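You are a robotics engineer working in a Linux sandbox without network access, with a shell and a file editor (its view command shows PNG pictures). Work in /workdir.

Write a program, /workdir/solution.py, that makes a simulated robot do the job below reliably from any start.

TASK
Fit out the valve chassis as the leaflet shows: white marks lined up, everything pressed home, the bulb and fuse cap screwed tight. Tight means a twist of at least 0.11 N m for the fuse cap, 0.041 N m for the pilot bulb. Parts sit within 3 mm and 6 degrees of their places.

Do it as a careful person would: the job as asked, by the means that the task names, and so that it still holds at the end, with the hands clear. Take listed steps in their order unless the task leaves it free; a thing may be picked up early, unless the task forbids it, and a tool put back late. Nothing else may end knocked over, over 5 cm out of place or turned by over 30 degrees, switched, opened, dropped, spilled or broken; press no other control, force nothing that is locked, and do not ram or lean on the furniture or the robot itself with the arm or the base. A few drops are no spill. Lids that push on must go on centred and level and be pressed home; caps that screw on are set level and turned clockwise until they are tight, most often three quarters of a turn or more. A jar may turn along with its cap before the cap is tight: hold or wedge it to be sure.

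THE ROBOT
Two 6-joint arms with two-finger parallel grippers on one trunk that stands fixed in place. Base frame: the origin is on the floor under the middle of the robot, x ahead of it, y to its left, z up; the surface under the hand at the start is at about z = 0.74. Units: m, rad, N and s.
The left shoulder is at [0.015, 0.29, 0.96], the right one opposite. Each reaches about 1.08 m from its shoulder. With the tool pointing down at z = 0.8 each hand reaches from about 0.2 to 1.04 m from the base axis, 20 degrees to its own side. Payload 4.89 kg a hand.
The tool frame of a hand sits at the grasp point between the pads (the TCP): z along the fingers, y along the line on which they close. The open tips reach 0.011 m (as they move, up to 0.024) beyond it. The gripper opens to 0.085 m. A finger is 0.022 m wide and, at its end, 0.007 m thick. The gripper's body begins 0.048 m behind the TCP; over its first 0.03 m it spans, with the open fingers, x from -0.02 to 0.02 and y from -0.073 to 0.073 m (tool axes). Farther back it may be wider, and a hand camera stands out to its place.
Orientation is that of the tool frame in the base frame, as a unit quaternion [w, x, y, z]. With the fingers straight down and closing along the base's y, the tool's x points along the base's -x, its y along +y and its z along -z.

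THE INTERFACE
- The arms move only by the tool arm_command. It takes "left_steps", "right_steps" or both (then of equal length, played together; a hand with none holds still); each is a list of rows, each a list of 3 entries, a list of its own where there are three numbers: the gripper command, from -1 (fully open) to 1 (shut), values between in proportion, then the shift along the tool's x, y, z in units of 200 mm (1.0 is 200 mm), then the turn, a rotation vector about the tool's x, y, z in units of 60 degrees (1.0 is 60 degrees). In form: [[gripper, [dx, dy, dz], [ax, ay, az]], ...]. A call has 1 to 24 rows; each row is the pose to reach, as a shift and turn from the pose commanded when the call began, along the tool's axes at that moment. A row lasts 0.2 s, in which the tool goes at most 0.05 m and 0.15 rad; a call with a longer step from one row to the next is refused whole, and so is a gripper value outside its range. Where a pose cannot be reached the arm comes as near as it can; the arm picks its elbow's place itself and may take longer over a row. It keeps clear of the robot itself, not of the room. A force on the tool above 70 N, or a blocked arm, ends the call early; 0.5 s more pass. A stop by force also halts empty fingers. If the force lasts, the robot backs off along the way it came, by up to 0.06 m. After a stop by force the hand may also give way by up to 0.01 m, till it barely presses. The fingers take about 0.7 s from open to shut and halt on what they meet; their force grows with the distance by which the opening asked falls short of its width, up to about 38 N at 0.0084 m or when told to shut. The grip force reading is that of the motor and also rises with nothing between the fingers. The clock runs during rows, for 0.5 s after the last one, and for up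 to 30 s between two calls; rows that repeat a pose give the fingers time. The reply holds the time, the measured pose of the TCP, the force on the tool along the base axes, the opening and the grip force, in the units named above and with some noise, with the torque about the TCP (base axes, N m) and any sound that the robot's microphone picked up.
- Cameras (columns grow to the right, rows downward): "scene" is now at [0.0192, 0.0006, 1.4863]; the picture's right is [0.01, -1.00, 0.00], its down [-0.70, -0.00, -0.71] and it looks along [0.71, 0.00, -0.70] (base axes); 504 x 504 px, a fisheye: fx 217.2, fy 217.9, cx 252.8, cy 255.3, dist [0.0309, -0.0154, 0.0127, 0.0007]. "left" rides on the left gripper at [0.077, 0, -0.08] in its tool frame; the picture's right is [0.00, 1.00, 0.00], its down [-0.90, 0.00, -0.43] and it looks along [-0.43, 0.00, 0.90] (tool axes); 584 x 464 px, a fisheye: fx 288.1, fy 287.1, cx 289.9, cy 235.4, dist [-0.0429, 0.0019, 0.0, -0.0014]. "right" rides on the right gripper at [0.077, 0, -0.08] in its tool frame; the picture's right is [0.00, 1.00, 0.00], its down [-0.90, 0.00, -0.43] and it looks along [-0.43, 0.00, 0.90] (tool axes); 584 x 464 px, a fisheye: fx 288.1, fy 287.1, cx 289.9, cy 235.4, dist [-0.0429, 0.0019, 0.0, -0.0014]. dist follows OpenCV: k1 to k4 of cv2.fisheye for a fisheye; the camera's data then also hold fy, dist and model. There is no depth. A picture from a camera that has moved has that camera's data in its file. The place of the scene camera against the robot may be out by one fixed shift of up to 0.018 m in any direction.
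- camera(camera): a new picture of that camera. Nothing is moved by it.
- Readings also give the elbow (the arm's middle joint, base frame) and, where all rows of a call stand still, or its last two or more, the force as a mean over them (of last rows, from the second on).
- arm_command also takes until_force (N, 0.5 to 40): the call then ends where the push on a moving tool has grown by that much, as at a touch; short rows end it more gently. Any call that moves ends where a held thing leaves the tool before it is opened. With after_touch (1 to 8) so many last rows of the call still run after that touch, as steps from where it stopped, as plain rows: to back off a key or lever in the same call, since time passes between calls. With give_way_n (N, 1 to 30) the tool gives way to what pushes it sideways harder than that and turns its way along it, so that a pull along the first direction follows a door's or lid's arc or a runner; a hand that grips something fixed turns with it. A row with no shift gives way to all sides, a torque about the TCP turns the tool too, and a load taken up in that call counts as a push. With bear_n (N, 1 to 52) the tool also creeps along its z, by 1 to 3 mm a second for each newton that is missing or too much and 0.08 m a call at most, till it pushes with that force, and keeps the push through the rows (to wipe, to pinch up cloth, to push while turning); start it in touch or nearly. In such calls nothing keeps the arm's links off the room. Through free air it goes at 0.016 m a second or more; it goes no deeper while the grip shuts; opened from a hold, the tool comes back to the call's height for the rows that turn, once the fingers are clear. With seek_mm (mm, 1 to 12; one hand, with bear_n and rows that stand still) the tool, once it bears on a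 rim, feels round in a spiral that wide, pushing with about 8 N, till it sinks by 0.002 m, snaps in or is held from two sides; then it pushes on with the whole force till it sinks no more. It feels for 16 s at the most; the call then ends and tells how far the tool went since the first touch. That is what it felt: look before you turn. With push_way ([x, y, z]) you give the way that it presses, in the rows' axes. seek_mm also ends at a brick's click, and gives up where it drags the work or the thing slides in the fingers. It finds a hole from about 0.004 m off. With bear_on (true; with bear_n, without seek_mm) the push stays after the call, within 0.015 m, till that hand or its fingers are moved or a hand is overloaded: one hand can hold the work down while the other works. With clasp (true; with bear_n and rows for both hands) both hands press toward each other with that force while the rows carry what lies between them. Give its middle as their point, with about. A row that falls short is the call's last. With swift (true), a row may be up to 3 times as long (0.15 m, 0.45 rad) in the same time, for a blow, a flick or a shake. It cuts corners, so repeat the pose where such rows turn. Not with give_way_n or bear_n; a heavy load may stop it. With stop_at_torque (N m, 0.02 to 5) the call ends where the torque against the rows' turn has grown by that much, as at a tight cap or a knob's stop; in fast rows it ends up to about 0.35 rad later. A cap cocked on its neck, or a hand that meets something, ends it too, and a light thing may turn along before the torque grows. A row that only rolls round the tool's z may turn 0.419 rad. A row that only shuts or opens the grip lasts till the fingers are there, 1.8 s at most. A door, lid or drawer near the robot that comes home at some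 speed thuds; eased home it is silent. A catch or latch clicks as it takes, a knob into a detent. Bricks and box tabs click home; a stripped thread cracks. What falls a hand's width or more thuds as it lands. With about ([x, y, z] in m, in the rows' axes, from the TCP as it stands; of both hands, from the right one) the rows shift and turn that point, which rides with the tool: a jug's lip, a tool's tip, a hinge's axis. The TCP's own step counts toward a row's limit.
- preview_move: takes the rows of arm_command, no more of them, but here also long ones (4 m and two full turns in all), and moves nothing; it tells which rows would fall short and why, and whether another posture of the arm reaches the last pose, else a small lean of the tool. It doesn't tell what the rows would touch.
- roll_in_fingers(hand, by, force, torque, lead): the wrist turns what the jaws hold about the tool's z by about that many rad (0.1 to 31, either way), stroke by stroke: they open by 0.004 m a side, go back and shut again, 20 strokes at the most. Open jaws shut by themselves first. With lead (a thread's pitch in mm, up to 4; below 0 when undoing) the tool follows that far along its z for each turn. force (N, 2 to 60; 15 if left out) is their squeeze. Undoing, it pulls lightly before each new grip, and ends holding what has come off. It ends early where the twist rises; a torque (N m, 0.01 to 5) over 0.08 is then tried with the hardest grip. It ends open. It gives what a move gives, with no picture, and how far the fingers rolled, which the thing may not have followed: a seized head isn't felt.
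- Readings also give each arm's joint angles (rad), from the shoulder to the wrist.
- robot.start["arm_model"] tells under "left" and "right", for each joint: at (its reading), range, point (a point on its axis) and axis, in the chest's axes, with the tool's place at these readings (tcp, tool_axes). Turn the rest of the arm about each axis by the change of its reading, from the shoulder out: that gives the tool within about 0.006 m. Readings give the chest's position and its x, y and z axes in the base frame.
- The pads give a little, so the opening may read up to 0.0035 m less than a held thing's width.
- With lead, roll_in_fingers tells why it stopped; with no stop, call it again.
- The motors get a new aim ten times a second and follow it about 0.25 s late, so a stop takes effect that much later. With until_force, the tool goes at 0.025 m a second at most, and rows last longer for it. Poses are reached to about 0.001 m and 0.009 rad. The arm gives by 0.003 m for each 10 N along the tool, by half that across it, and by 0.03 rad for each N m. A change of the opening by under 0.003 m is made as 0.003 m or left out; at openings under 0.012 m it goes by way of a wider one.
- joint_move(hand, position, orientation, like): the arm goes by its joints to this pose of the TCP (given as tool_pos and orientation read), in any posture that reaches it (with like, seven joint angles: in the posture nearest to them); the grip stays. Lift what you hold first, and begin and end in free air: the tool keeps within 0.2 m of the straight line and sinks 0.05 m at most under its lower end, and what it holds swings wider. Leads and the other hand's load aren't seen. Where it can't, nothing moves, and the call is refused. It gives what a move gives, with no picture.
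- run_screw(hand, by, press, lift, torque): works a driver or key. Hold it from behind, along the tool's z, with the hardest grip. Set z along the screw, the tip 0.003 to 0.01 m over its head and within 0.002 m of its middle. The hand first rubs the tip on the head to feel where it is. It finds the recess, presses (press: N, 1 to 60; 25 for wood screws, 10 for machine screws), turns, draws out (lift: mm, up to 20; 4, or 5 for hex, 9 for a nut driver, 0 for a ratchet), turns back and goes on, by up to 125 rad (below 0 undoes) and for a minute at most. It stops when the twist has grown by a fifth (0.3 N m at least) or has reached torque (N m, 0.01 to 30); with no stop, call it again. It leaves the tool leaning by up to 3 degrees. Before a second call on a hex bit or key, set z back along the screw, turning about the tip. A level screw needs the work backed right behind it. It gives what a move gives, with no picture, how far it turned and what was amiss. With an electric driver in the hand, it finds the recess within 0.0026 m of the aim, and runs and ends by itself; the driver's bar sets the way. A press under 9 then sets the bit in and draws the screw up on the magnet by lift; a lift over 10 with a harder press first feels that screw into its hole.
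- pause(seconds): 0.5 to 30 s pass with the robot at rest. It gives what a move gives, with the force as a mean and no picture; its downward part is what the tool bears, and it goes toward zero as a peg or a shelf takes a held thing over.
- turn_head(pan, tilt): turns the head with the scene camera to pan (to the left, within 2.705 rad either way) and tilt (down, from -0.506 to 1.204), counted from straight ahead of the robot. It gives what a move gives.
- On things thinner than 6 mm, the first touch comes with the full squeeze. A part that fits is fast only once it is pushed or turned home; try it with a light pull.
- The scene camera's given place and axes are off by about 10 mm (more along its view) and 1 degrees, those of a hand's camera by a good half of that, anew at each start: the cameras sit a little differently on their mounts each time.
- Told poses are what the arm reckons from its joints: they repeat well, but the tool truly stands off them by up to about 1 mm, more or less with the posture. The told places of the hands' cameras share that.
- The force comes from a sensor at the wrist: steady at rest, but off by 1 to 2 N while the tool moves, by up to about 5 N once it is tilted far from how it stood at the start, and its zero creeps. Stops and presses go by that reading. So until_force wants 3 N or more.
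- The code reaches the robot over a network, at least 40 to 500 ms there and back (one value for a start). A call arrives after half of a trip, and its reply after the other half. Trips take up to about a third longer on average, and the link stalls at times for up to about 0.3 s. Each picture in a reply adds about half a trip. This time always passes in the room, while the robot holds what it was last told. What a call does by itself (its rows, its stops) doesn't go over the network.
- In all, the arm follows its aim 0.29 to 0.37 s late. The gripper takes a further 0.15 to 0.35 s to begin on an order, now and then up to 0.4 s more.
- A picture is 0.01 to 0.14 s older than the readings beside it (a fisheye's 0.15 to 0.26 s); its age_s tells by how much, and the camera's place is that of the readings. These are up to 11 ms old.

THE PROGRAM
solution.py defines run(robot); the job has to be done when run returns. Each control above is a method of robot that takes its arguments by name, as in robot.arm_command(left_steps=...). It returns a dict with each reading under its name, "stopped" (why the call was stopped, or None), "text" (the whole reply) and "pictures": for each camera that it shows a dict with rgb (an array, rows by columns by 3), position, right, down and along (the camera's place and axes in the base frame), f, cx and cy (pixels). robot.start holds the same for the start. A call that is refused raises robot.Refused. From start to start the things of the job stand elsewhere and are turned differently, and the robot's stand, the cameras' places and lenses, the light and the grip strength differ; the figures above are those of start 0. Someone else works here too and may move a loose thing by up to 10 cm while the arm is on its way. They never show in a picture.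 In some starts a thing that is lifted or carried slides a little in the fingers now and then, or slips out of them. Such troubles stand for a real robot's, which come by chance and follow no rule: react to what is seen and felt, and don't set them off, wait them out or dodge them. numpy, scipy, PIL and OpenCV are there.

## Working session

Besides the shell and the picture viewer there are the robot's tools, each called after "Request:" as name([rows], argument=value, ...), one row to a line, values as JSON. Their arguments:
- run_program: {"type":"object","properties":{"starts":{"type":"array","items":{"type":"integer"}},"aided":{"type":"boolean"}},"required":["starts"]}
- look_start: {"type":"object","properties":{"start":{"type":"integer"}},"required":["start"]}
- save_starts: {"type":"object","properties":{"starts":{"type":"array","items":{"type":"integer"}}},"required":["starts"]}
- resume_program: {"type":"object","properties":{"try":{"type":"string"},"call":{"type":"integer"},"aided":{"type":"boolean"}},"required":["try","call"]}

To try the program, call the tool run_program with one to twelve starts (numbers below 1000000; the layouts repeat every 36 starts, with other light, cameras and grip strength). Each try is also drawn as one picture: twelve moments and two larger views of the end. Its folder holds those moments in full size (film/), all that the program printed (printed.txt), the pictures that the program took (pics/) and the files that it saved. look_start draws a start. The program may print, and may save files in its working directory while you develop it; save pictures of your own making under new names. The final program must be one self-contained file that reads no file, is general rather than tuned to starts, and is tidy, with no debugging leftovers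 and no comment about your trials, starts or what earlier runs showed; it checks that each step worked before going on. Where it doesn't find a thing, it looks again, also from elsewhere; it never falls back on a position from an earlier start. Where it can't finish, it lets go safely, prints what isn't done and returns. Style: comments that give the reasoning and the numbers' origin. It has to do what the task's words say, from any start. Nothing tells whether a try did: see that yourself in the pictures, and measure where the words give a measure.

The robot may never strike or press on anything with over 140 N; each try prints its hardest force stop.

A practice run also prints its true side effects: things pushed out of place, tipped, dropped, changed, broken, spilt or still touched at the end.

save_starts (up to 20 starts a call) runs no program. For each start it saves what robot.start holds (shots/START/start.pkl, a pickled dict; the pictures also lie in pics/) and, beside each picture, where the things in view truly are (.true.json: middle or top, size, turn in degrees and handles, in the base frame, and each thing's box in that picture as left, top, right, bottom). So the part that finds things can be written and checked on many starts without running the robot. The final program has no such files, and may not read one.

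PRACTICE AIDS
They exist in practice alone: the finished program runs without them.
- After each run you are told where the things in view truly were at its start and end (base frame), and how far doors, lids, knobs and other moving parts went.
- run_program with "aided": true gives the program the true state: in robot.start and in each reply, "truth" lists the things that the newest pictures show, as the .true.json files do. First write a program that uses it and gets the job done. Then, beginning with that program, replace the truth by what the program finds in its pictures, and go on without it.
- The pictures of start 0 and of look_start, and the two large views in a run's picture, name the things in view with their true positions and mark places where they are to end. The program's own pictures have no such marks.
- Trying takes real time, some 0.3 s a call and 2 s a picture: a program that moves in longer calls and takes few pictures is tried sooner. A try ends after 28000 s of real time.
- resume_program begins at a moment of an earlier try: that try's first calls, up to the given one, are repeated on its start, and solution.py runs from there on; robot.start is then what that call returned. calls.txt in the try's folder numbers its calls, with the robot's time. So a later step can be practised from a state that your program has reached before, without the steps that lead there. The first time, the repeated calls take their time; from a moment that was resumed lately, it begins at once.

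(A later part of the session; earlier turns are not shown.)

```bash
cd /workdir; cat src/80_handling.py src/90_fitting.py
```

```text
# ---------------------------------------------------------------- picking up, measuring, handing over

HAND_OVER = 1.0  # the cost of one hand-over, against which leans and shaky grasps are weighed
PLAY = 0.009  # room between each open pad and the part where nothing is in the way
SEAT_PLAY = 0.004  # and when letting go of it on the chassis


def backed(tools, distance):
    return tools @ pose(-Z * distance)


def turned_over(name, T):
    return T @ pose(Z * length_of(name)) @ spin(X, np.pi)


def crowding(gaps, least):
    """Cost of the gaps to all things: none from 6 mm on, and infinite under the least one."""
    return np.where(gaps.min(0) > least, np.sum(np.maximum(1 - gaps / 0.006, 0) ** 2, 0), np.inf)


class Handler(Surveyor):
    """Gets a part from wherever it lies into a measured grasp with which it can be put in."""

    def seat_of(self, name, at):
        return self.chassis.T @ pose(np.array([*at, KINDS[name].home]) * MM)

    def fitting_costs(self, hand, name, seat, grasps):
        """What it would cost this hand to put the part in with each of these grasps, as they stand to the seat."""
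        tools = seat @ grasps
        costs = hand.strain(tools) + shakiness(name, grasps) + (lean_of(grasps) / (22 * DEG)) ** 2
        costs[room_in_joints(inverse(hand.name, pose(Z * self.entry_of(name)) @ tools)) <= 0] = np.inf
        rows = np.flatnonzero(np.isfinite(costs))
        if len(rows):
            opening = pinch(name, grasps[rows])[0].max() + 2 * SEAT_PLAY
            costs[rows] += crowding(Arm(hand.name, tools[rows], opening).gaps(self.things, 0.006), 0.5 * MM)
        return costs

    @staticmethod
    def entry_of(name):
        """How far over its home a part is brought by the travel: a can has to clear its valve."""
        kind = KINDS[name]
        return (length_of("small valve") if name == "can" else (kind.touch - kind.home) * MM) + 0.03

    def final_costs(self, name, seat):
        """For each hand: the fitting cost of each final grasp (rows) at each roll (columns)."""
        table = grasps_of(name)
        grasps = table.all_round(table.final)[0]
        return {hand: self.fitting_costs(hand, name, seat, grasps).reshape(-1, len(table.rolls)) for hand in self.hands}

    def onward_costs(self, hand, name, finals):
        """For each row of the table: what it would still cost to get the part in, once this hand holds it so."""
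        table, kind, length = grasps_of(name), KINDS[name], length_of(name)
        own, other = finals[hand].min(), finals[self.other(hand)].min()

        def cramped(free):
            return np.where(free > 5 * MM + 0.25 * kind.depths[1] * MM,
                            1.5 * np.maximum(1 - free / ((kind.depths[0] + 3) * MM), 0), np.inf)

        top, foot = cramped(length - table.high), cramped(table.low - kind.pins * MM)
        costs = np.minimum(HAND_OVER + other + top, 2 * HAND_OVER + own + np.minimum(top, foot))
        # A keyed part's mark isn't known yet, so it can only be counted on to go in straight from above.
        direct = np.where((lean_of(table.tools[table.final]) > DEG) & (kind.pins > 0), np.inf, finals[hand].min(1))
        costs[table.final] = np.minimum(costs[table.final], direct)
        hides_mark = (kind.pins > 0) & (table.low < 0.022) & (table.high > 0.022)
        return costs + 0.3 * hides_mark

    def plan_pick(self, part, finals):
        """The cheapest way to pick this part up: cost, hand, grasp and opening. None if there is none."""
        table, plans = grasps_of(part.name), []
        grasps, row = table.all_round(np.ones(len(table.tools), bool))
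        tools = part.T @ grasps
        tilt = angle_between(tools[:, :3, 2], -Z)
        # The tips have to stay over what the part lies on, also as they swing down in closing.
        corners = np.array([[x, y, 0] for x in (-1, 1) for y in (-1, 1)]) * [PAD_HALF_WIDTH, 0.5, 0]
        tips = (corners * np.c_[np.ones(len(row)), table.width[row], np.ones(len(row))][:, None]
                + np.outer(tip_reach(table.width[row]), Z)[:, None])
        tips = place(tools, tips)
        keep = (tilt < 62 * DEG) & np.all(tips[..., 2] > self.ground.under(tips) + MM, 1)
        grasps, row, tools, tilt = grasps[keep], row[keep], tools[keep], tilt[keep]
        others = [t for t in self.things if t is not part]
        for hand in self.hands:
            costs = (table.cost[row] + self.onward_costs(hand, part.name, finals)[row] + hand.strain(tools)
                     + 0.5 * (tilt / (45 * DEG)) ** 2)
            costs[room_in_joints(inverse(hand.name, backed(tools, 0.07))) <= 0] = np.inf
            costs[room_in_joints(inverse(hand.name, pose(Z * 0.07) @ tools)) <= 0] = np.inf
            # Noise spreads the tests over unlike grasps, so that one blocked kind doesn't use them all up.
            order = ranked(costs + RANDOM.exponential(0.1, len(costs)))
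            for start in range(0, min(len(order), 1500), 60):
                batch = order[start:start + 60]
                if plans and costs[batch].min() > min(plans, key=lambda p: p[0])[0] - 0.05:
                    break
                for width in np.unique(table.width[row[batch]].round(3)):
                    alike = batch[table.width[row[batch]].round(3) == width]
                    shut = Arm(hand.name, tools[alike], width).gaps(others, 0.006)
                    alike, shut = alike[shut.min(0) > 0.8 * MM], shut[:, shut.min(0) > 0.8 * MM]
                    for play, price in ((PLAY, 0), (0.005, 0.2), (0.0025, 0.7)) if len(alike) else ():
                        way = np.concatenate([backed(tools[alike], d) for d in (0, 0.015, 0.04)])
                        gaps = Arm(hand.name, way, width + 2 * play).gaps(others, 0.006).reshape(len(shut), 3, -1)
                        total = costs[alike] + price + crowding(np.minimum(gaps.min(1), shut), 0.8 * MM)
                        if np.isfinite(total.min()):
                            plans.append((total.min(), hand, grasps[alike[total.argmin()]], width + 2 * play))
        return min(plans, key=lambda p: p[0], default=None)

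    def choose(self, name, finals):
        """The part of this kind that is easiest to pick up, with its plan."""
        plans = [(self.plan_pick(part, finals), part) for part in self.loose if part.name == name]
        plans = [p for p in plans if p[0]]
        if not plans:
            raise Trouble(f"no {name} lies where a hand can take it")
        return min(plans, key=lambda p: p[0][0])

    def pick_up(self, name, finals):
        (_, hand, grasp, _), part = self.choose(name, finals)
        # The first view is from another side than the grasp's own, so that the two together give depth.
        eye = (backed(part.T @ grasp, 0.07) @ hand.mount)[:3, 3]
        views = self.look_at({hand: part.middle}, 0.16, shun=[eye], things=[t for t in self.things if t is not part])
        self.refresh(views, part.middle)
        plan = part in self.loose and self.plan_pick(part, finals)
        if not plan:
            raise Trouble(f"the {name} isn't as it was seen")
        _, hand, grasp, hand.asked = plan
        planned = part.T @ grasp
        self.travel({hand: backed(planned, 0.07)})
        views.append(self.look(hand))
        self.refresh(views[-1:], part.middle)
        if part not in self.loose:
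            raise Trouble(f"the {name} has moved")
        part.T = self.located(part, views)
        # A round part's roll says nothing, so the jaws keep theirs.
        tool = min(part.T @ spin(Z, np.arange(0, 360, 90 if name == "coil" else 1) * DEG) @ grasp,
                   key=lambda T: np.abs(T[:3, :3] - planned[:3, :3]).sum())
        if norm(tool[:3, 3] - planned[:3, 3]) > 0.006 or norm(turn_of(inv(planned) @ tool)) > 12 * DEG:
            raise Trouble(f"from close by, the {name} lies otherwise than it seemed to")
        hand.way_out = hand.aim
        self.doubtful.append(part.middle)
        self.glide(hand, backed(tool, 0.04))
        if not self.glide(hand, tool, step=0.01, until_force=GUARD):
            short = norm(hand.tool[:3, 3] - tool[:3, 3])
            if short > 0.003:
                raise Trouble(f"the fingers met something {short / MM:.0f} mm short of the {name}")
            self.glide(hand, backed(hand.aim, 0.002))
        self.take(hand, part)
        self.forget(part)
        hand.way_out = pose(Z * 0.07) @ hand.aim
        self.glide(hand, pose(Z * 0.012) @ hand.aim, step=0.006)
        self.withdraw(hand)
        self.doubtful.pop()
        return hand

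    def located(self, part, views):
        """A loose part's pose from two close views. Where its edges don't fit, it is looked for afresh."""
        name, sights = part.name, [Sight(v, [t for t in self.things if t is not part]) for v in views]
        plainly = lies_plainly(name, self.ground, part.T)
        find = sharpened(sights, self.ground, name, adjusted(sights, self.ground, name, part.T, 0.3, 900, plainly))
        if find.support < 0.5:
            fresh = best_at(sights, self.ground, name, place(part.T, Z[None] * CLUES[name].along * MM)[0])
            find = fresh if fresh and fresh.rank(name) > 1.1 * find.rank(name) else find
        return find.T

    def take(self, hand, part):
        """Shut the jaws on the part and check by their opening that it is that part."""
        grip = inv(hand.tool) @ part.T
        width = pinch(part.name, inv(grip))[0]
        self.set_jaws(hand, 0)
        if not (width - 0.0065 < hand.opening < width + 0.003 and hand.opening > 1.5 * MM):
            raise Trouble(f"the jaws shut to {hand.opening / MM:.0f} mm on the {part.name} of {width / MM:.0f} mm")
        # The jaws bring the part into their middle plane.
        middle = place(grip, np.array([[0, 0, inv(grip)[2, 3]]]))[0] * [1, 0, 1]
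        hand.part = part
        hand.grip = pose(middle, axes(grip[:3, 2] * [1, 0, 1], grip[:3, 0])) @ pose(-Z * inv(grip)[2, 3])

    def withdraw(self, hand):
        """Back to free air, the way that the hand came."""
        if not self.glide(hand, hand.way_out, step=0.02):
            raise Trouble(f"the {hand.name} hand is held back: {self.halt}")
        hand.way_out = None

    def meeting(self, hand, own, others, prices, gaze=None):
        """Where in the air a part's frame can be put so that both hands reach their poses in it.

        own: this hand's poses. others: for each choice, with its price, the other hand's poses.
        gaze: for each choice, the way that a camera looks, which should be down at the bench.
        Gives the frame and the choice."""
        other, count = self.other(hand), 9000
        spots = self.chassis.T[:3, 3] + RANDOM.uniform([-0.22, -0.3, 0.11], [0.0, 0.3, 0.3], (count, 3))
        frames = pose(spots, Rotation.random(count, RANDOM).as_matrix())
        # Should the part fall: not far, on the bench rather than on the chassis, and well inside the bench's edge.
        costs = 3 * (spots[:, 2] - BENCH_TOP) + 0.3 * (self.ground.under(spots) > BENCH_TOP + 0.03)
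        costs += 15 * np.maximum(self.things[0].gap(spots * [1, 1, 0] + [-0.1, 0, BENCH_TOP], 1.0), 0)

        def effort(arm, tools):
            wrists = tools[..., 2, 3] - HAND * tools[..., 2, 2]
            # The wrist can't roll through its end stop on the way from one pose to the next.
            jumps = np.any(np.abs(np.diff(inverse(arm.name, tools)[..., 5])) > 2.5, -1)
            return np.where(jumps, np.inf, np.mean(arm.strain(tools) + 10 * np.maximum(BENCH_TOP + 0.2 - wrists, 0), -1))

        costs += effort(hand, frames[:, None] @ own)
        best = ranked(costs)[:1000]
        frames = frames[best]
        costs = costs[best, None] + prices + effort(other, frames[:, None, None] @ others)
        if gaze is not None:
            costs += 1.5 * np.maximum(0.65 + frames[:, 2, :3] @ gaze.T, 0)

        def good(batch):
            frame, choice = np.unravel_index(batch[0], costs.shape)
            a, b = hand.at(frames[frame] @ own), other.at(frames[frame] @ others[choice])
            balls = norm(a.balls[:, None, :, None] - b.balls[None, :, None]) - a.radii[:, None] - b.radii
            return np.array([min(balls.min(), a.gaps(self.things).min(), b.gaps(self.things).min()) > TRAVEL_GAP])

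        best = first_good(ranked(costs.ravel()), good, batch=1)
        if best is None:
            raise Trouble("no place for the hands to meet")
        frame, choice = np.unravel_index(best, costs.shape)
        return frames[frame], choice

    def show(self, hand):
        """Four views of the held part by the other hand's camera, as the holding wrist rolls."""
        other = self.other(hand)
        other.asked = FULL_OPENING
        ends = place(hand.grip, np.outer([0, length_of(hand.part.name)], Z))
        own = spin(Z, np.array([-120, -60, 60, 120]) * DEG) @ pose(-Z * ends[:, 2].mean())
        side, beyond, distance, roll = grid([0, np.pi], np.array([12, 25]) * DEG, np.array([0.1, 0.12, 0.15]) + np.ptp(ends[:, 0]) / 4, ROLLS[::2])
        away = level(side) * np.cos(beyond)[:, None] + np.outer(np.sin(beyond), Z)
        tools = (pose(away * distance[:, None], axes(-away, Z)) @ spin(Z, roll) @ spin(X, -12 * DEG) @ inv(other.mount))
        sweep = hand.at(spin(Z, np.arange(0, 241, 30) * DEG) @ own[0])
        free = np.array([self.hand_gap(sweep, other.at(np.repeat(T[None], 9, 0))).min() > 0.015 for T in tools])
        frame, choice = self.meeting(hand, own, tools[free, None], 12 * distance[free], -away[free])
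        own = frame @ own
        if hand.strain(own[-1]) < hand.strain(own[0]):
            own = own[::-1]
        self.travel({hand: own[0], other: frame @ tools[free][choice]})
        views = [self.look(other)]
        for tool in own[1:]:
            self.roll_to(hand, tool)
            views.append(self.look(other))
        return views

    def check_ends(self, hand):
        """Show one end of the held part to the other camera. A can has a hole in its top, the others in their foot."""
        other, name = self.other(hand), hand.part.name
        top, slant, heading, roll = grid([0, 1], np.array([20, 40]) * DEG, ROLLS[::3], ROLLS[::3])
        ends = np.outer(top * length_of(name), Z)
        away = level(heading) * np.sin(slant)[:, None] + np.outer(np.cos(slant) * (2 * top - 1), Z)
        tools = pose(ends + 0.12 * away, axes(-away, Z)) @ spin(Z, roll) @ spin(X, -12 * DEG) @ inv(other.mount)
        holder, rim = hand.at(inv(hand.grip)[None]), level(ROLLS) * KINDS[name].hole[2] * MM
        fingers = [Thing("hand", gripper(hand.opening), inv(hand.grip))]
        hidden = np.array([1 - unhidden(end + 0.12 * d, end + rim, [], fingers).mean() for end, d in zip(ends, away)])
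        free = np.flatnonzero((self.hand_gap(holder, other.at(tools)) > 0.015) & (hidden < hidden.min() + 0.2))
        frame, choice = self.meeting(hand, inv(hand.grip)[None], tools[free, None], 5 * hidden[free], -away[free])
        self.travel({hand: frame @ inv(hand.grip), other: frame @ tools[free[choice]]})
        has_hole = hole_contrast(self.look(other), name, hand.grip, ends[free[choice], 2]) > 0.35
        if has_hole != (top[free[choice]] == (name == "can")):
            hand.grip = turned_over(name, hand.grip)
        hand.part.marked = True

    def measure(self, hand):
        """Find how the part sits in the hand, and which way it points if that shows."""
        for spread in (1, 2.5):
            views = self.show(hand)
            grip, support = grip_in(views, self.things, hand.part.name, hand.grip, spread)
            if support > 0.4:
                hand.grip = grip
                break
        else:
            raise Trouble(f"the {hand.part.name} can't be made out in the {hand.name} hand")
        if KINDS[hand.part.name].pins:
            angle = mark_in(views, hand.part.name, hand.grip)
            if angle is not None:
                hand.grip, hand.part.marked = hand.grip @ spin(Z, angle), True
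        elif KINDS[hand.part.name].hole and not hand.part.marked:
            self.check_ends(hand)

    def plan_hand_over(self, hand, grasps, costs):
        """Of these grasps, the cheapest few that the other hand can take and this one can then leave."""
        name, held = hand.part.name, inv(hand.grip)
        giver = Arm(hand.name, held[None], hand.opening + 2 * SEAT_PLAY + 3 * MM)
        holding = Arm(hand.name, held[None], hand.opening)
        order, found = ranked(costs + RANDOM.exponential(0.03, len(costs)))[:600], []
        for start in range(0, len(order), 60):
            batch = order[start:start + 60]
            width = pinch(name, grasps[batch])[0].max()
            gaps = np.min([self.hand_gap(a, Arm(hand.name, grasps[batch], w)) for a, w in
                           ((holding, width + 2 * 0.006), (holding, width), (giver, width))], 0)
            found += [(costs[i] + crowding(np.array([[gap]]), 1.5 * MM)[0], i) for i, gap in zip(batch, gaps)
                      if gap > 1.5 * MM]
            if len(found) >= 20 and sorted(found)[10][0] < costs[batch[-1]]:
                break
        found = sorted(found)[:40]
        return np.array([cost for cost, _ in found]), grasps[[i for _, i in found]]

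    @staticmethod
    def hand_gap(a, b, within=0.02):
        """The gap between two hands with their loads, leaving the arms out."""
        return np.min([shape.gap(place(inv(p.tools @ T), q.points), within).min(1)
                       for p, q in ((a, b), (b, a)) for shape, T in p.shapes], 0)

    def hand_over(self, hand, prices, grasps):
        other, part = self.other(hand), hand.part
        centre = pose(-Z * length_of(part.name) / 2)
        width = pinch(part.name, grasps)[0].max()
        other.asked = width + 2 * 0.006
        reach = 0.03 + min(max(KINDS[part.name].depths) * MM, 0.05)
        own = centre @ inv(hand.grip)
        frame, choice = self.meeting(hand, np.array([own, backed(own, 0.06)]),
                                     np.stack([backed(centre @ grasps, reach), centre @ grasps], 1), prices)
        self.travel({hand: frame @ own, other: backed(frame @ centre @ grasps[choice], reach)})
        part.T, other.way_out = hand.tool @ hand.grip, other.aim
        if not self.glide(other, part.T @ grasps[choice], step=0.01, until_force=GUARD):
            raise Trouble(f"the {other.name} hand met something on its way to the {part.name}")
        self.take(other, part)
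        hand.part, hand.way_out, other.way_out = None, backed(hand.aim, 0.06), None
        self.set_jaws(hand, hand.opening + 2 * SEAT_PLAY + 3 * MM)
        self.withdraw(hand)
        return other

    def make_ready(self, hand, seat, finals):
        """Measure and hand over until a hand can put the part in. Gives that hand and the seat's roll."""
        name, table = hand.part.name, grasps_of(hand.part.name)
        for handed in range(6):
            self.measure(hand)
            other, keyed = self.other(hand), KINDS[name].pins > 0
            rolls = ROLLS if not keyed else ROLLS[:int(hand.part.marked)]
            costs = self.fitting_costs(hand, name, seat, spin(Z, rolls) @ inv(hand.grip)) if len(rolls) else [np.inf]
            # Where the roll at the seat is free, or not known yet, a final grasp is as good at any roll.
            grasps = table.all_round(table.final)[0]
            across = finals[other] if keyed and hand.part.marked else finals[other].min(1, keepdims=True) + 0 * table.rolls
            prices, grasps = self.plan_hand_over(hand, grasps, HAND_OVER + across.ravel())
            least = min(prices.min(initial=np.inf), 2 * HAND_OVER + finals[hand].min())
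            if np.isfinite(min(costs)) and min(costs) < least + 0.5 * handed:
                return hand, rolls[np.argmin(costs)]
            if not len(prices) or prices.min() > least + 0.3:
                grasps, row = table.all_round(~table.final)
                onward = self.onward_costs(other, name, finals)
                prices, grasps = self.plan_hand_over(hand, grasps, table.cost[row] + onward[row])
            if not len(prices):
                break
            hand = self.hand_over(hand, prices, grasps)
        raise Trouble(f"no grasp of the {name} will do to put it in")


# ---------------------------------------------------------------- putting parts in

class Fitter(Handler):
    def height(self, hand):
        """How far the held part's foot is over its home, going by the hand."""
        return (hand.tool @ hand.grip)[2, 3] - BENCH_TOP - KINDS[hand.part.name].home * MM

    def bring_over(self, hand, at, roll):
        """Hold the part 4 mm over its socket. Gives the tool's pose with the part home."""
        name = hand.part.name
        tool = self.seat_of(name, at) @ spin(Z, roll) @ inv(hand.grip)
        self.travel({hand: pose(Z * self.entry_of(name)) @ tool})
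        hand.part.T, hand.way_out = hand.tool @ hand.grip, hand.aim
        T, support = fitted_upright([self.look(hand)], self.chassis, self.things + [hand.part],
                                    (0.001, 0.001, 0.0005, 0.003), 2)
        tool = T @ inv(self.chassis.T) @ tool
        over = pose(Z * (KINDS[name].touch - KINDS[name].home + 4) * MM) @ tool
        if not self.glide(hand, over, step=0.01, hold=2, until_force=GUARD):
            raise Trouble(f"the {name} met something on its way down")
        self.glide(hand, over, hold=2)
        return tool
```

```bash
cd /workdir; cat src/75_surveying.py src/55_in_hand.py src/40_views.py
```

```text
# ---------------------------------------------------------------- keeping track of the bench

class Surveyor(Mover):
    """Finds the bench and what is on it, and keeps that knowledge fresh."""

    def __init__(self, robot):
        super().__init__(robot)
        self.chassis, self.ground = None, None
        self.loose = []  # the parts that lie about; like all else, they are in things as well
        self.wanted = Counter(name for name, _ in JOB)  # how many of each kind aren't fitted yet

    def forget(self, part):
        self.loose.remove(part)
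        self.things.remove(part)

    def get_bearings(self):
        """Find the bench, the chassis and the leaflet from well in front of where things stand."""
        views = [self.view_of(hand, self.robot.start["pictures"][hand.name]) for hand in self.hands]
        for x, y, z in ((0.52, 0.17, 1.05), (0.55, 0.35, 1.12), (0.6, 0.17, 1.15)):
            self.travel({h: pose([x, y * SIDE[h.name], z], axes(X / 5 - Z, -X)) for h in self.hands})
            views += [self.look(hand) for hand in self.hands]
            bench = find_bench(views)
            if bench is None:
                continue
            things = [bench]
            for name in ("chassis", "leaflet"):
                things.append(find_furniture([Sight(v, things) for v in views], Ground(things), name))
                if things[-1] is None:
                    break
            else:
                self.chassis, things[2].shape, self.things = things[1], LEAFLET_STAND, things
                return views
        raise Trouble("the chassis and the leaflet aren't both to be seen")

    def rolled_views(self, hand):
        """Views of the chassis for finding a camera's mount.

        Four differ by a roll of the wrist alone, which shows where the camera is from the tool's
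        axis. Two more, over the chassis's ends, tell a turned camera from a turned chassis."""
        centre = self.chassis.T[:3, 3] + Z * (SOCKET_TOP + 5) * MM
        slant, heading, distance = grid(np.arange(0, 41, 10) * DEG, np.arange(12) * 30 * DEG, [0.125, 0.16])
        away = level(heading) * np.sin(slant)[:, None] + np.outer(np.cos(slant), Z)
        q = inverse(hand.name, pose(centre + away * distance[:, None], axes(-away, -X)))
        q = np.repeat(q[:, None], 4, 1)
        q[..., 5] = np.array([-135, -45, 45, 135]) * DEG
        tools = forward(hand.name, np.nan_to_num(q, nan=3.0))[0]
        best = first_good(ranked(hand.strain(tools).mean(1) + slant + distance), lambda batch: np.array(
            [hand.at(T).gaps(self.things, 0.04).min() > 0.035 for T in tools[batch]]), batch=1)
        if best is None:
            raise Trouble(f"the {hand.name} hand can't get over the chassis")
        self.travel({hand: tools[best, 0]})
        views = [self.look(hand)]
        for tool in tools[best, 1:]:
            self.roll_to(hand, tool)
            views.append(self.look(hand))
        for end in (-0.12, 0.12):
            views += self.look_at({hand: centre + end * self.chassis.T[:3, 0] + Z * 0.01}, 0.2)
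        return views

    def roll_to(self, hand, tool):
        """Rows that only roll may be three times as long as others."""
        angle = turn_of(inv(hand.aim) @ tool)[2]
        count = int(abs(angle) / 0.35) + 1
        if not self.play({hand: hand.aim @ spin(Z, angle * np.arange(1, count + 1) / count)}, hold=2):
            raise Trouble("stopped in a roll: " + self.halt)

    def look_at(self, points, distance, **wishes):
        """A view of each hand's point; both at once where the arms leave each other room."""
        goals = {hand: self.vantage(hand, point, distance, **wishes)[1] for hand, point in points.items()}
        goals = {hand: T for hand, T in goals.items() if T is not None}
        together = len(goals) == 2 and self.clearance([goals[h][None] for h in self.hands])[0] > 0.012
        views = []
        for group in [goals] if together else [{hand: T} for hand, T in goals.items()]:
            self.travel(group)
            views += [self.look(hand) for hand in group]
        return views

    def calibrate_cameras(self, earlier):
        """Find each camera's true mount, and bring both arms to one frame: that of the chassis they both see."""
        seen, views = {}, list(earlier)
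        for hand in self.hands:
            for _ in range(3):
                own = self.rolled_views(hand)
                mount, seen[hand], support = calibrate(own, self.chassis)
                if support.mean() > 0.68:
                    break
                self.chassis.T = self.chassis_in(own).T
            else:
                raise Trouble(f"the {hand.name} camera's pictures don't fit the chassis")
            hand.mount, self.chassis.T, views = mount, seen[hand], views + own
        self.chassis.T = between(*seen.values(), [0.5])[0]
        self.chassis.T[2, 3] = BENCH_TOP
        for hand in self.hands:
            hand.offset = self.chassis.T[:3, 3] - seen[hand][:3, 3]
            hand.aim = pose(hand.offset) @ hand.aim
            for view in views:
                if view.hand == hand.name:
                    view.camera = pose(hand.offset) @ view.tool @ hand.mount
        return views

    def chassis_in(self, views):
        things = [t for t in self.things if t.name in ("bench", "leaflet")]
        chassis = find_furniture([Sight(v, things) for v in views], Ground(things), "chassis")
        if chassis is None:
            raise Trouble("the chassis isn't to be seen")
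        return chassis

    def sweep(self, shift=(0, 0)):
        """Views from above of all the bench within reach of the chassis: they overlap by about half."""
        centre = self.chassis.T[:3, 3] + [*shift, 0.01]
        views = []
        for x, y in ((-0.15, 0.17), (-0.13, 0.4), (0.03, 0.42), (0.17, 0.4), (0.17, 0.22), (0.02, 0.22), (0.15, 0.06)):
            views += self.look_at({h: centre + [x, y * SIDE[h.name], 0] for h in self.hands}, 0.25)
        return views

    def survey(self):
        views = self.calibrate_cameras(self.get_bearings())
        close = self.sweep()
        self.things[0] = find_bench(views[:4] + close) or self.things[0]
        sights = [Sight(v, self.things) for v in close + views[-12::2]]
        for name in ("rack", "board"):
            thing = find_furniture(sights, Ground(self.things[:2]), name)
            if thing:
                thing.T = fitted_upright([s.view for s in sights if norm(s.eye - thing.middle) < 0.33], thing,
                                         self.things)[0]
                self.things.append(thing)
                for sight in sights:
                    sight.add(thing, 0.5 * MM)
        self.ground = Ground(self.things)
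        self.find_missing(sights)

    def find_missing(self, sights, near=None):
        held = [hand.part for hand in self.hands if hand.part]
        missing = self.wanted - Counter(part.name for part in self.loose + held)
        for name in CLUES:
            if missing[name]:
                found = find_parts(sights, self.ground, name, missing[name], near)
                self.loose += found
                self.things += found

    def refresh(self, views, point, radius=0.11):
        """Check the loose parts near the point against fresh views; look there for those that are missing."""
        near = [part for name in CLUES for part in self.loose
                if part.name == name and norm(part.middle - point) < radius]
        sights = [Sight(v, [t for t in self.things if t not in near]) for v in views]
        for part in near:
            # A part that these views hardly show is left as it was; so is a leaning one that is still there.
            find = weighed(sights, part.name, part.T)
            if find.pixels > 0.12 * part.shape.skin[3] * (290 / 0.2) ** 2:
                if lies_plainly(part.name, self.ground, part.T):
                    find = weighed(sights, part.name, adjusted(sights, self.ground, part.name, part.T, 0.5, 600, True))
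                if find.worth < 0.5:
                    self.forget(part)
                    continue
                part.T = find.T
            for sight in sights:
                sight.add(part, 1.5 * MM)
        self.find_missing(sights, (point, radius + 0.1))

    def look_over(self, point):
        """Look at a place on the bench from two sides, and take in what lies there now."""
        point, views = np.append(point[:2], self.ground.under(point) + 0.02), []
        hand = self.hands[int(point[1] < 0)]
        hand = self.other(hand) if hand.part else hand
        for _ in range(2):
            views += self.look_at({hand: point}, 0.24, shun=[v.camera[:3, 3] for v in views], things=[])
        if views:
            self.refresh(views, point, 0.17)

    def search(self):
        """Go over the whole bench again, from other places than before, and find all loose parts anew."""
        views = self.sweep(RANDOM.uniform(-0.06, 0.06, 2))
        for part in list(self.loose):
            self.forget(part)
        self.find_missing([Sight(v, self.things) for v in views])


# ---------------------------------------------------------------- a part in a hand

@lru_cache(maxsize=None)
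def opaque(name):
    """The part without what takes its colour from what lies behind or around it."""
    return Shape(*[s for s in SHAPES[name].solids if s.colour not in EDGE_TRUST])


def grip_in(views, things, name, grip, spread):
    """The part's pose in the holding tool's frame, and the share of its edges that the views bear out.

    The holder rolls between the views and the camera stays. So the pictures also tell how far the
    two arms' reckonings disagree, and that error drops out."""
    station = pose(Z * np.clip(inv(grip)[2, 3], 0, length_of(name)))

    def changed(grip, x):
        pivot = grip @ station
        return pose(x[..., :3] + pivot[:3, 3], turn(x[..., 3:6]) @ pivot[:3, :3]) @ inv(station)

    def by_edges(start):
        fit = fit_edges(views, SHAPES[name], lambda x, v: (pose(x[6:]) @ v.camera, v.holder @ changed(start, x)),
                        [2 * MM, 0.3 * MM, 2 * MM, 0.005, 0.04, 0.005] + [0.4 * MM] * 3, 3, (4, 3, 2, 1.5), 1.2 * MM)
        return changed(start, fit.x), fit.support.mean()

    sights = [Sight(v, things, with_room=True) for v in views]

    def value(x):
        return sum(merit([s], opaque(name), s.view.holder @ changed(grip, x), 500) for s in sights)

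    # Between flat pads a part can slide along them and swing about the line on which they close.
    slides = spread * np.array([2.5 * MM, 0.2 * MM, 2.5 * MM, 0, 0.06, 0])
    return max([by_edges(grip)] + [by_edges(changed(grip, climb(value, np.zeros(6), slides, 7))) for _ in range(2)],
               key=lambda fit: fit[1])


def as_seen(view, name, grip):
    """The held part's pose in the room, shifted to where this one view shows its outline."""
    T = view.holder @ grip
    fit = fit_edges([view], SHAPES[name], lambda x, v: (v.camera, pose(x) @ T), [0.5 * MM] * 3, 2, (3, 2, 1.5), 1.2 * MM)
    return pose(fit.x) @ T


def hole_contrast(view, name, grip, height):
    """How much darker the middle of the part's end at that height is than the ring round it (log)."""
    T, (middle, inner, outer) = as_seen(view, name, grip), KINDS[name].hole

    def brightness(radii):
        points = level(ROLLS)[:, None] * radii[:, None] * MM + Z * height
        return view.sample(view.pixels(place(inv(view.camera) @ T, points))).max(-1) + 6

    ring = brightness(np.linspace(inner, outer, 6)).max(1)
    return np.log(np.median(ring) / np.median(brightness(np.linspace(0, middle, 6)).max(1)))


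def mark_scores(views, name, grip):
    """For each degree round the part's base: how much whiter than the base it is over the base's whole height."""
    band = SHAPES[name].solids[2]
    heights = band.T[2, 3] + (band.half[2] - 1.2 * MM) * np.linspace(-1, 1, 7)
    out = level((np.arange(360) - 90) * DEG)
    points = (out * band.radii[0])[None] + np.outer(heights, Z)[:, None]
    total, count = np.zeros((2, 360))
    for view in views:
        T = as_seen(view, name, grip)
        eye, room = view.camera[:3, 3], place(T, points.reshape(-1, 3))
        uv = view.pixels(place(inv(view.camera), room))
        seen = (view.inside(uv) & unhidden(eye, room, [Thing(name, SHAPES[name], T)], view.body)).reshape(7, 360)
        facing = np.sum(unit((inv(T) @ view.camera)[:3, 3] - points[3]) * out, 1)
        usable = (seen.sum(0) >= 4) & (facing > 0.25)
        if usable.sum() < 25:
            continue
        # White is high in the weakest colour. Print leaves the base's ends bare, the mark doesn't.
        white = np.log(view.sample(uv.reshape(7, 360, 2)).min(-1) + 25)
        white = np.where(seen, white, np.inf).min(0)[usable]
        total[usable] += (white - np.median(white)) * facing[usable] ** 4
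        count[usable] += facing[usable] ** 4
    return np.where(count > 0, total / np.maximum(count, 1e-9), np.nan)


def mark_in(views, name, grip):
    """The angle about the part's axis from its frame's -y to its white mark; None if that doesn't show."""
    scores = mark_scores(views, name, grip)
    # The stripe is about 12 degrees wide, with bare base on both sides.
    inner = np.mean([np.roll(scores, k) for k in range(-3, 4)], 0)
    sides = np.maximum(*[np.mean([np.roll(scores, s * k) for k in range(11, 15)], 0) for s in (-1, 1)])
    stripe = np.nan_to_num(inner - sides, nan=-1.0)
    peak = stripe.argmax()
    if stripe[peak] < 0.35:
        return None
    around = np.arange(peak - 11, peak + 12)
    weights = np.clip(np.nan_to_num(scores[around % 360]) - sides[peak] - 0.3 * stripe[peak], 0, 0.4 * stripe[peak])
    angle = np.average(around, weights=weights)
    # A coil's mark is in the middle of one of its four faces.
    return (90 * round(angle / 90) if name == "coil" else angle) * DEG


# ---------------------------------------------------------------- pictures

class View:
    """A hand camera's picture, with where that hand stood and what of the robot may be in it."""

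    def __init__(self, picture, hand, tool, mount, body, holder=None):
        self.rgb = np.asarray(picture["rgb"])
        self.focal = np.array([picture["f"], picture["fy"]], np.float32)
        self.centre = np.array([picture["cx"], picture["cy"]], np.float32)
        self.dist = [float(k) for k in picture["dist"]]
        self.hand, self.tool, self.camera, self.body = hand, tool, tool @ mount, body
        self.holder = holder  # the other hand's tool pose

    def stretch(self, angle):
        k, a2 = self.dist, angle * angle
        return 1 + a2 * (k[0] + a2 * (k[1] + a2 * (k[2] + a2 * k[3])))

    def pixels(self, p):
        """Fisheye projection of points in the camera's frame."""
        r = np.sqrt(p[..., 0] ** 2 + p[..., 1] ** 2) + 1e-9
        angle = np.minimum(np.arctan2(r, p[..., 2]), 1.4)
        return p[..., :2] * (angle * self.stretch(angle) / r)[..., None] * self.focal + self.centre

    def inside(self, uv):
        """The picture ends at its frame and at the lens's image circle."""
        height, width = self.rgb.shape[:2]
        u, v = uv[..., 0], uv[..., 1]
        return ((u > 1) & (u < width - 2) & (v > 1) & (v < height - 2)
                & ((u - self.centre[0]) ** 2 + (v - self.centre[1]) ** 2 < (width / 2 - 8) ** 2))

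    def sample(self, uv):
        return cv2.remap(self.rgb.astype(np.float32), uv.astype(np.float32), None, cv2.INTER_LINEAR)


def unhidden(eye, points, solid_things, body):
    """Which points the eye sees. Things are shrunk a little, as the points lie on them; the robot is grown."""
    distance = norm(points - eye)
    rays, seen = (points - eye) / distance[:, None], np.ones(len(points), bool)
    for things, grow in ((solid_things, -0.25 * MM), (body, 1.5 * MM)):
        for thing in things:
            for _, near, depth in thing.hits(eye, rays, grow):
                seen[near[depth < distance[near]]] = False
    return seen


def find_edges(view, uv, normals, reach, slide):
    """For outline points: how far along its normal the picture's edge lies (px), and how clear it is.

    With slide, the outline as a whole may first move by that many pixels to where it fits best."""
    steps = np.arange(-(reach + 1.5 * slide) - 1, reach + 1.5 * slide + 1.01, 0.5)
    tangents = normals[:, ::-1] * [-1, 1]
    across = uv[:, None] + steps[:, None] * normals[:, None]
    profile = sum(view.sample(across + k * tangents[:, None]) for k in (-1, 0, 1)) / 3
    slope = norm(ndimage.gaussian_filter1d(profile, 1.6, axis=1, order=1))
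    clear = slope / (slope + 0.03 * profile.mean(2) + 2.0)
    expected = np.zeros(len(uv))
    if slide:
        shifts = np.stack(grid(*[np.arange(-slide, slide + 1.0)] * 2), 1)
        index = np.rint((shifts @ normals.T - steps[0]) * 2).astype(int)
        soft = ndimage.gaussian_filter1d(clear ** 2, reach / 2, axis=1)
        expected = normals @ shifts[soft[np.arange(len(uv)), index].sum(1).argmax()]
    peak = np.zeros(slope.shape, bool)
    peak[:, 1:-1] = (slope[:, 1:-1] >= slope[:, :-2]) & (slope[:, 1:-1] > slope[:, 2:])
    merit = peak * clear * np.maximum(1 - ((steps - expected[:, None]) / (reach + 0.5)) ** 2, 0)
    best, rows = np.clip(merit.argmax(1), 1, len(steps) - 2), np.arange(len(uv))
    before, at, after = (slope[rows, best + k] for k in (-1, 0, 1))
    offset = steps[best] + 0.25 * (before - after) / np.minimum(before - 2 * at + after, -1e-6)
    found = merit[rows, best] > 0
    return np.where(found, offset, 0), np.where(found, clear[rows, best], 0)


# Glass shows only a faint outline, a ring of pins has no smooth one, and not each face of a coil has its label.
EDGE_TRUST = {"glass": 0.25, "mirror": 0.5, "pins": 0, "label": 0}


class EdgeFit(NamedTuple):
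    x: np.ndarray
    support: np.ndarray  # for each view: the share of the outline that lies on an edge


def fit_edges(views, shape, locate, spread, slide, reaches=(4, 3, 2, 1.5), step=3 * MM, others=()):
    """Least squares on edges: the numbers x that lay the shape's outline on the pictures' edges.

    locate(x, view) gives the poses of the camera and of the shape; x = 0 is the first guess and
    spread its uncertainty. Edges are searched anew, and nearer by, in each round."""
    def seen(x, view, points):
        camera, T = locate(x, view)
        return view.pixels(place(inv(camera) @ T, points))

    def misfit(x):
        return np.concatenate([np.sum((seen(x, v, points) - goal) * normals, 1)
                               for v, points, goal, normals, *_ in matches])

    x, spread = np.zeros(len(spread)), np.asarray(spread)
    for reach in reaches:
        matches = []
        for view in views:
            camera, T = locate(x, view)
            eye = (inv(T) @ camera)[:3, 3]
            lines = [s.outline(eye, step) for s in shape.solids]
            trust = np.repeat([EDGE_TRUST.get(s.colour, 1) for s in shape.solids], [len(line[0]) for line in lines])
            points, tangents = map(np.vstack, zip(*lines))
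            keep = (trust > 0) & view.inside(seen(x, view, points)) & unhidden(
                camera[:3, 3], place(T, points), [Thing("", shape, T), *others], view.body)
            points, tangents = points[keep], tangents[keep]
            if len(points) < 8:
                continue
            uv = seen(x, view, points)
            normals = unit(seen(x, view, points + 0.1 * MM * tangents) - uv)[:, ::-1] * [-1, 1]
            offset, clear = find_edges(view, uv, normals, reach, slide)
            matches.append((view, points, uv + offset[:, None] * normals, normals, clear ** 2, trust[keep]))
        if not matches:
            return EdgeFit(x, np.zeros(1))
        clear, trust = np.concatenate([m[4:] for m in matches], 1)
        for scale in (reach + slide, reach / 2, reach / 4, reach / 4):
            r = misfit(x)
            J = np.stack([(misfit(x + 1e-5 * e) - r) / 1e-5 for e in np.eye(len(x))], 1)
            weight = trust * clear / (1 + (r / scale) ** 2)
            x = x - np.linalg.solve(J.T * weight @ J + np.diag(spread ** -2.0), J.T * weight @ r + x / spread ** 2)
        slide = 0
    good = np.split((np.abs(misfit(x)) < 0.8) & (clear > 0.1), np.cumsum([len(m[1]) for m in matches])[:-1])
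    return EdgeFit(x, np.array([np.average(g, weights=m[5]) for g, m in zip(good, matches)]))
```

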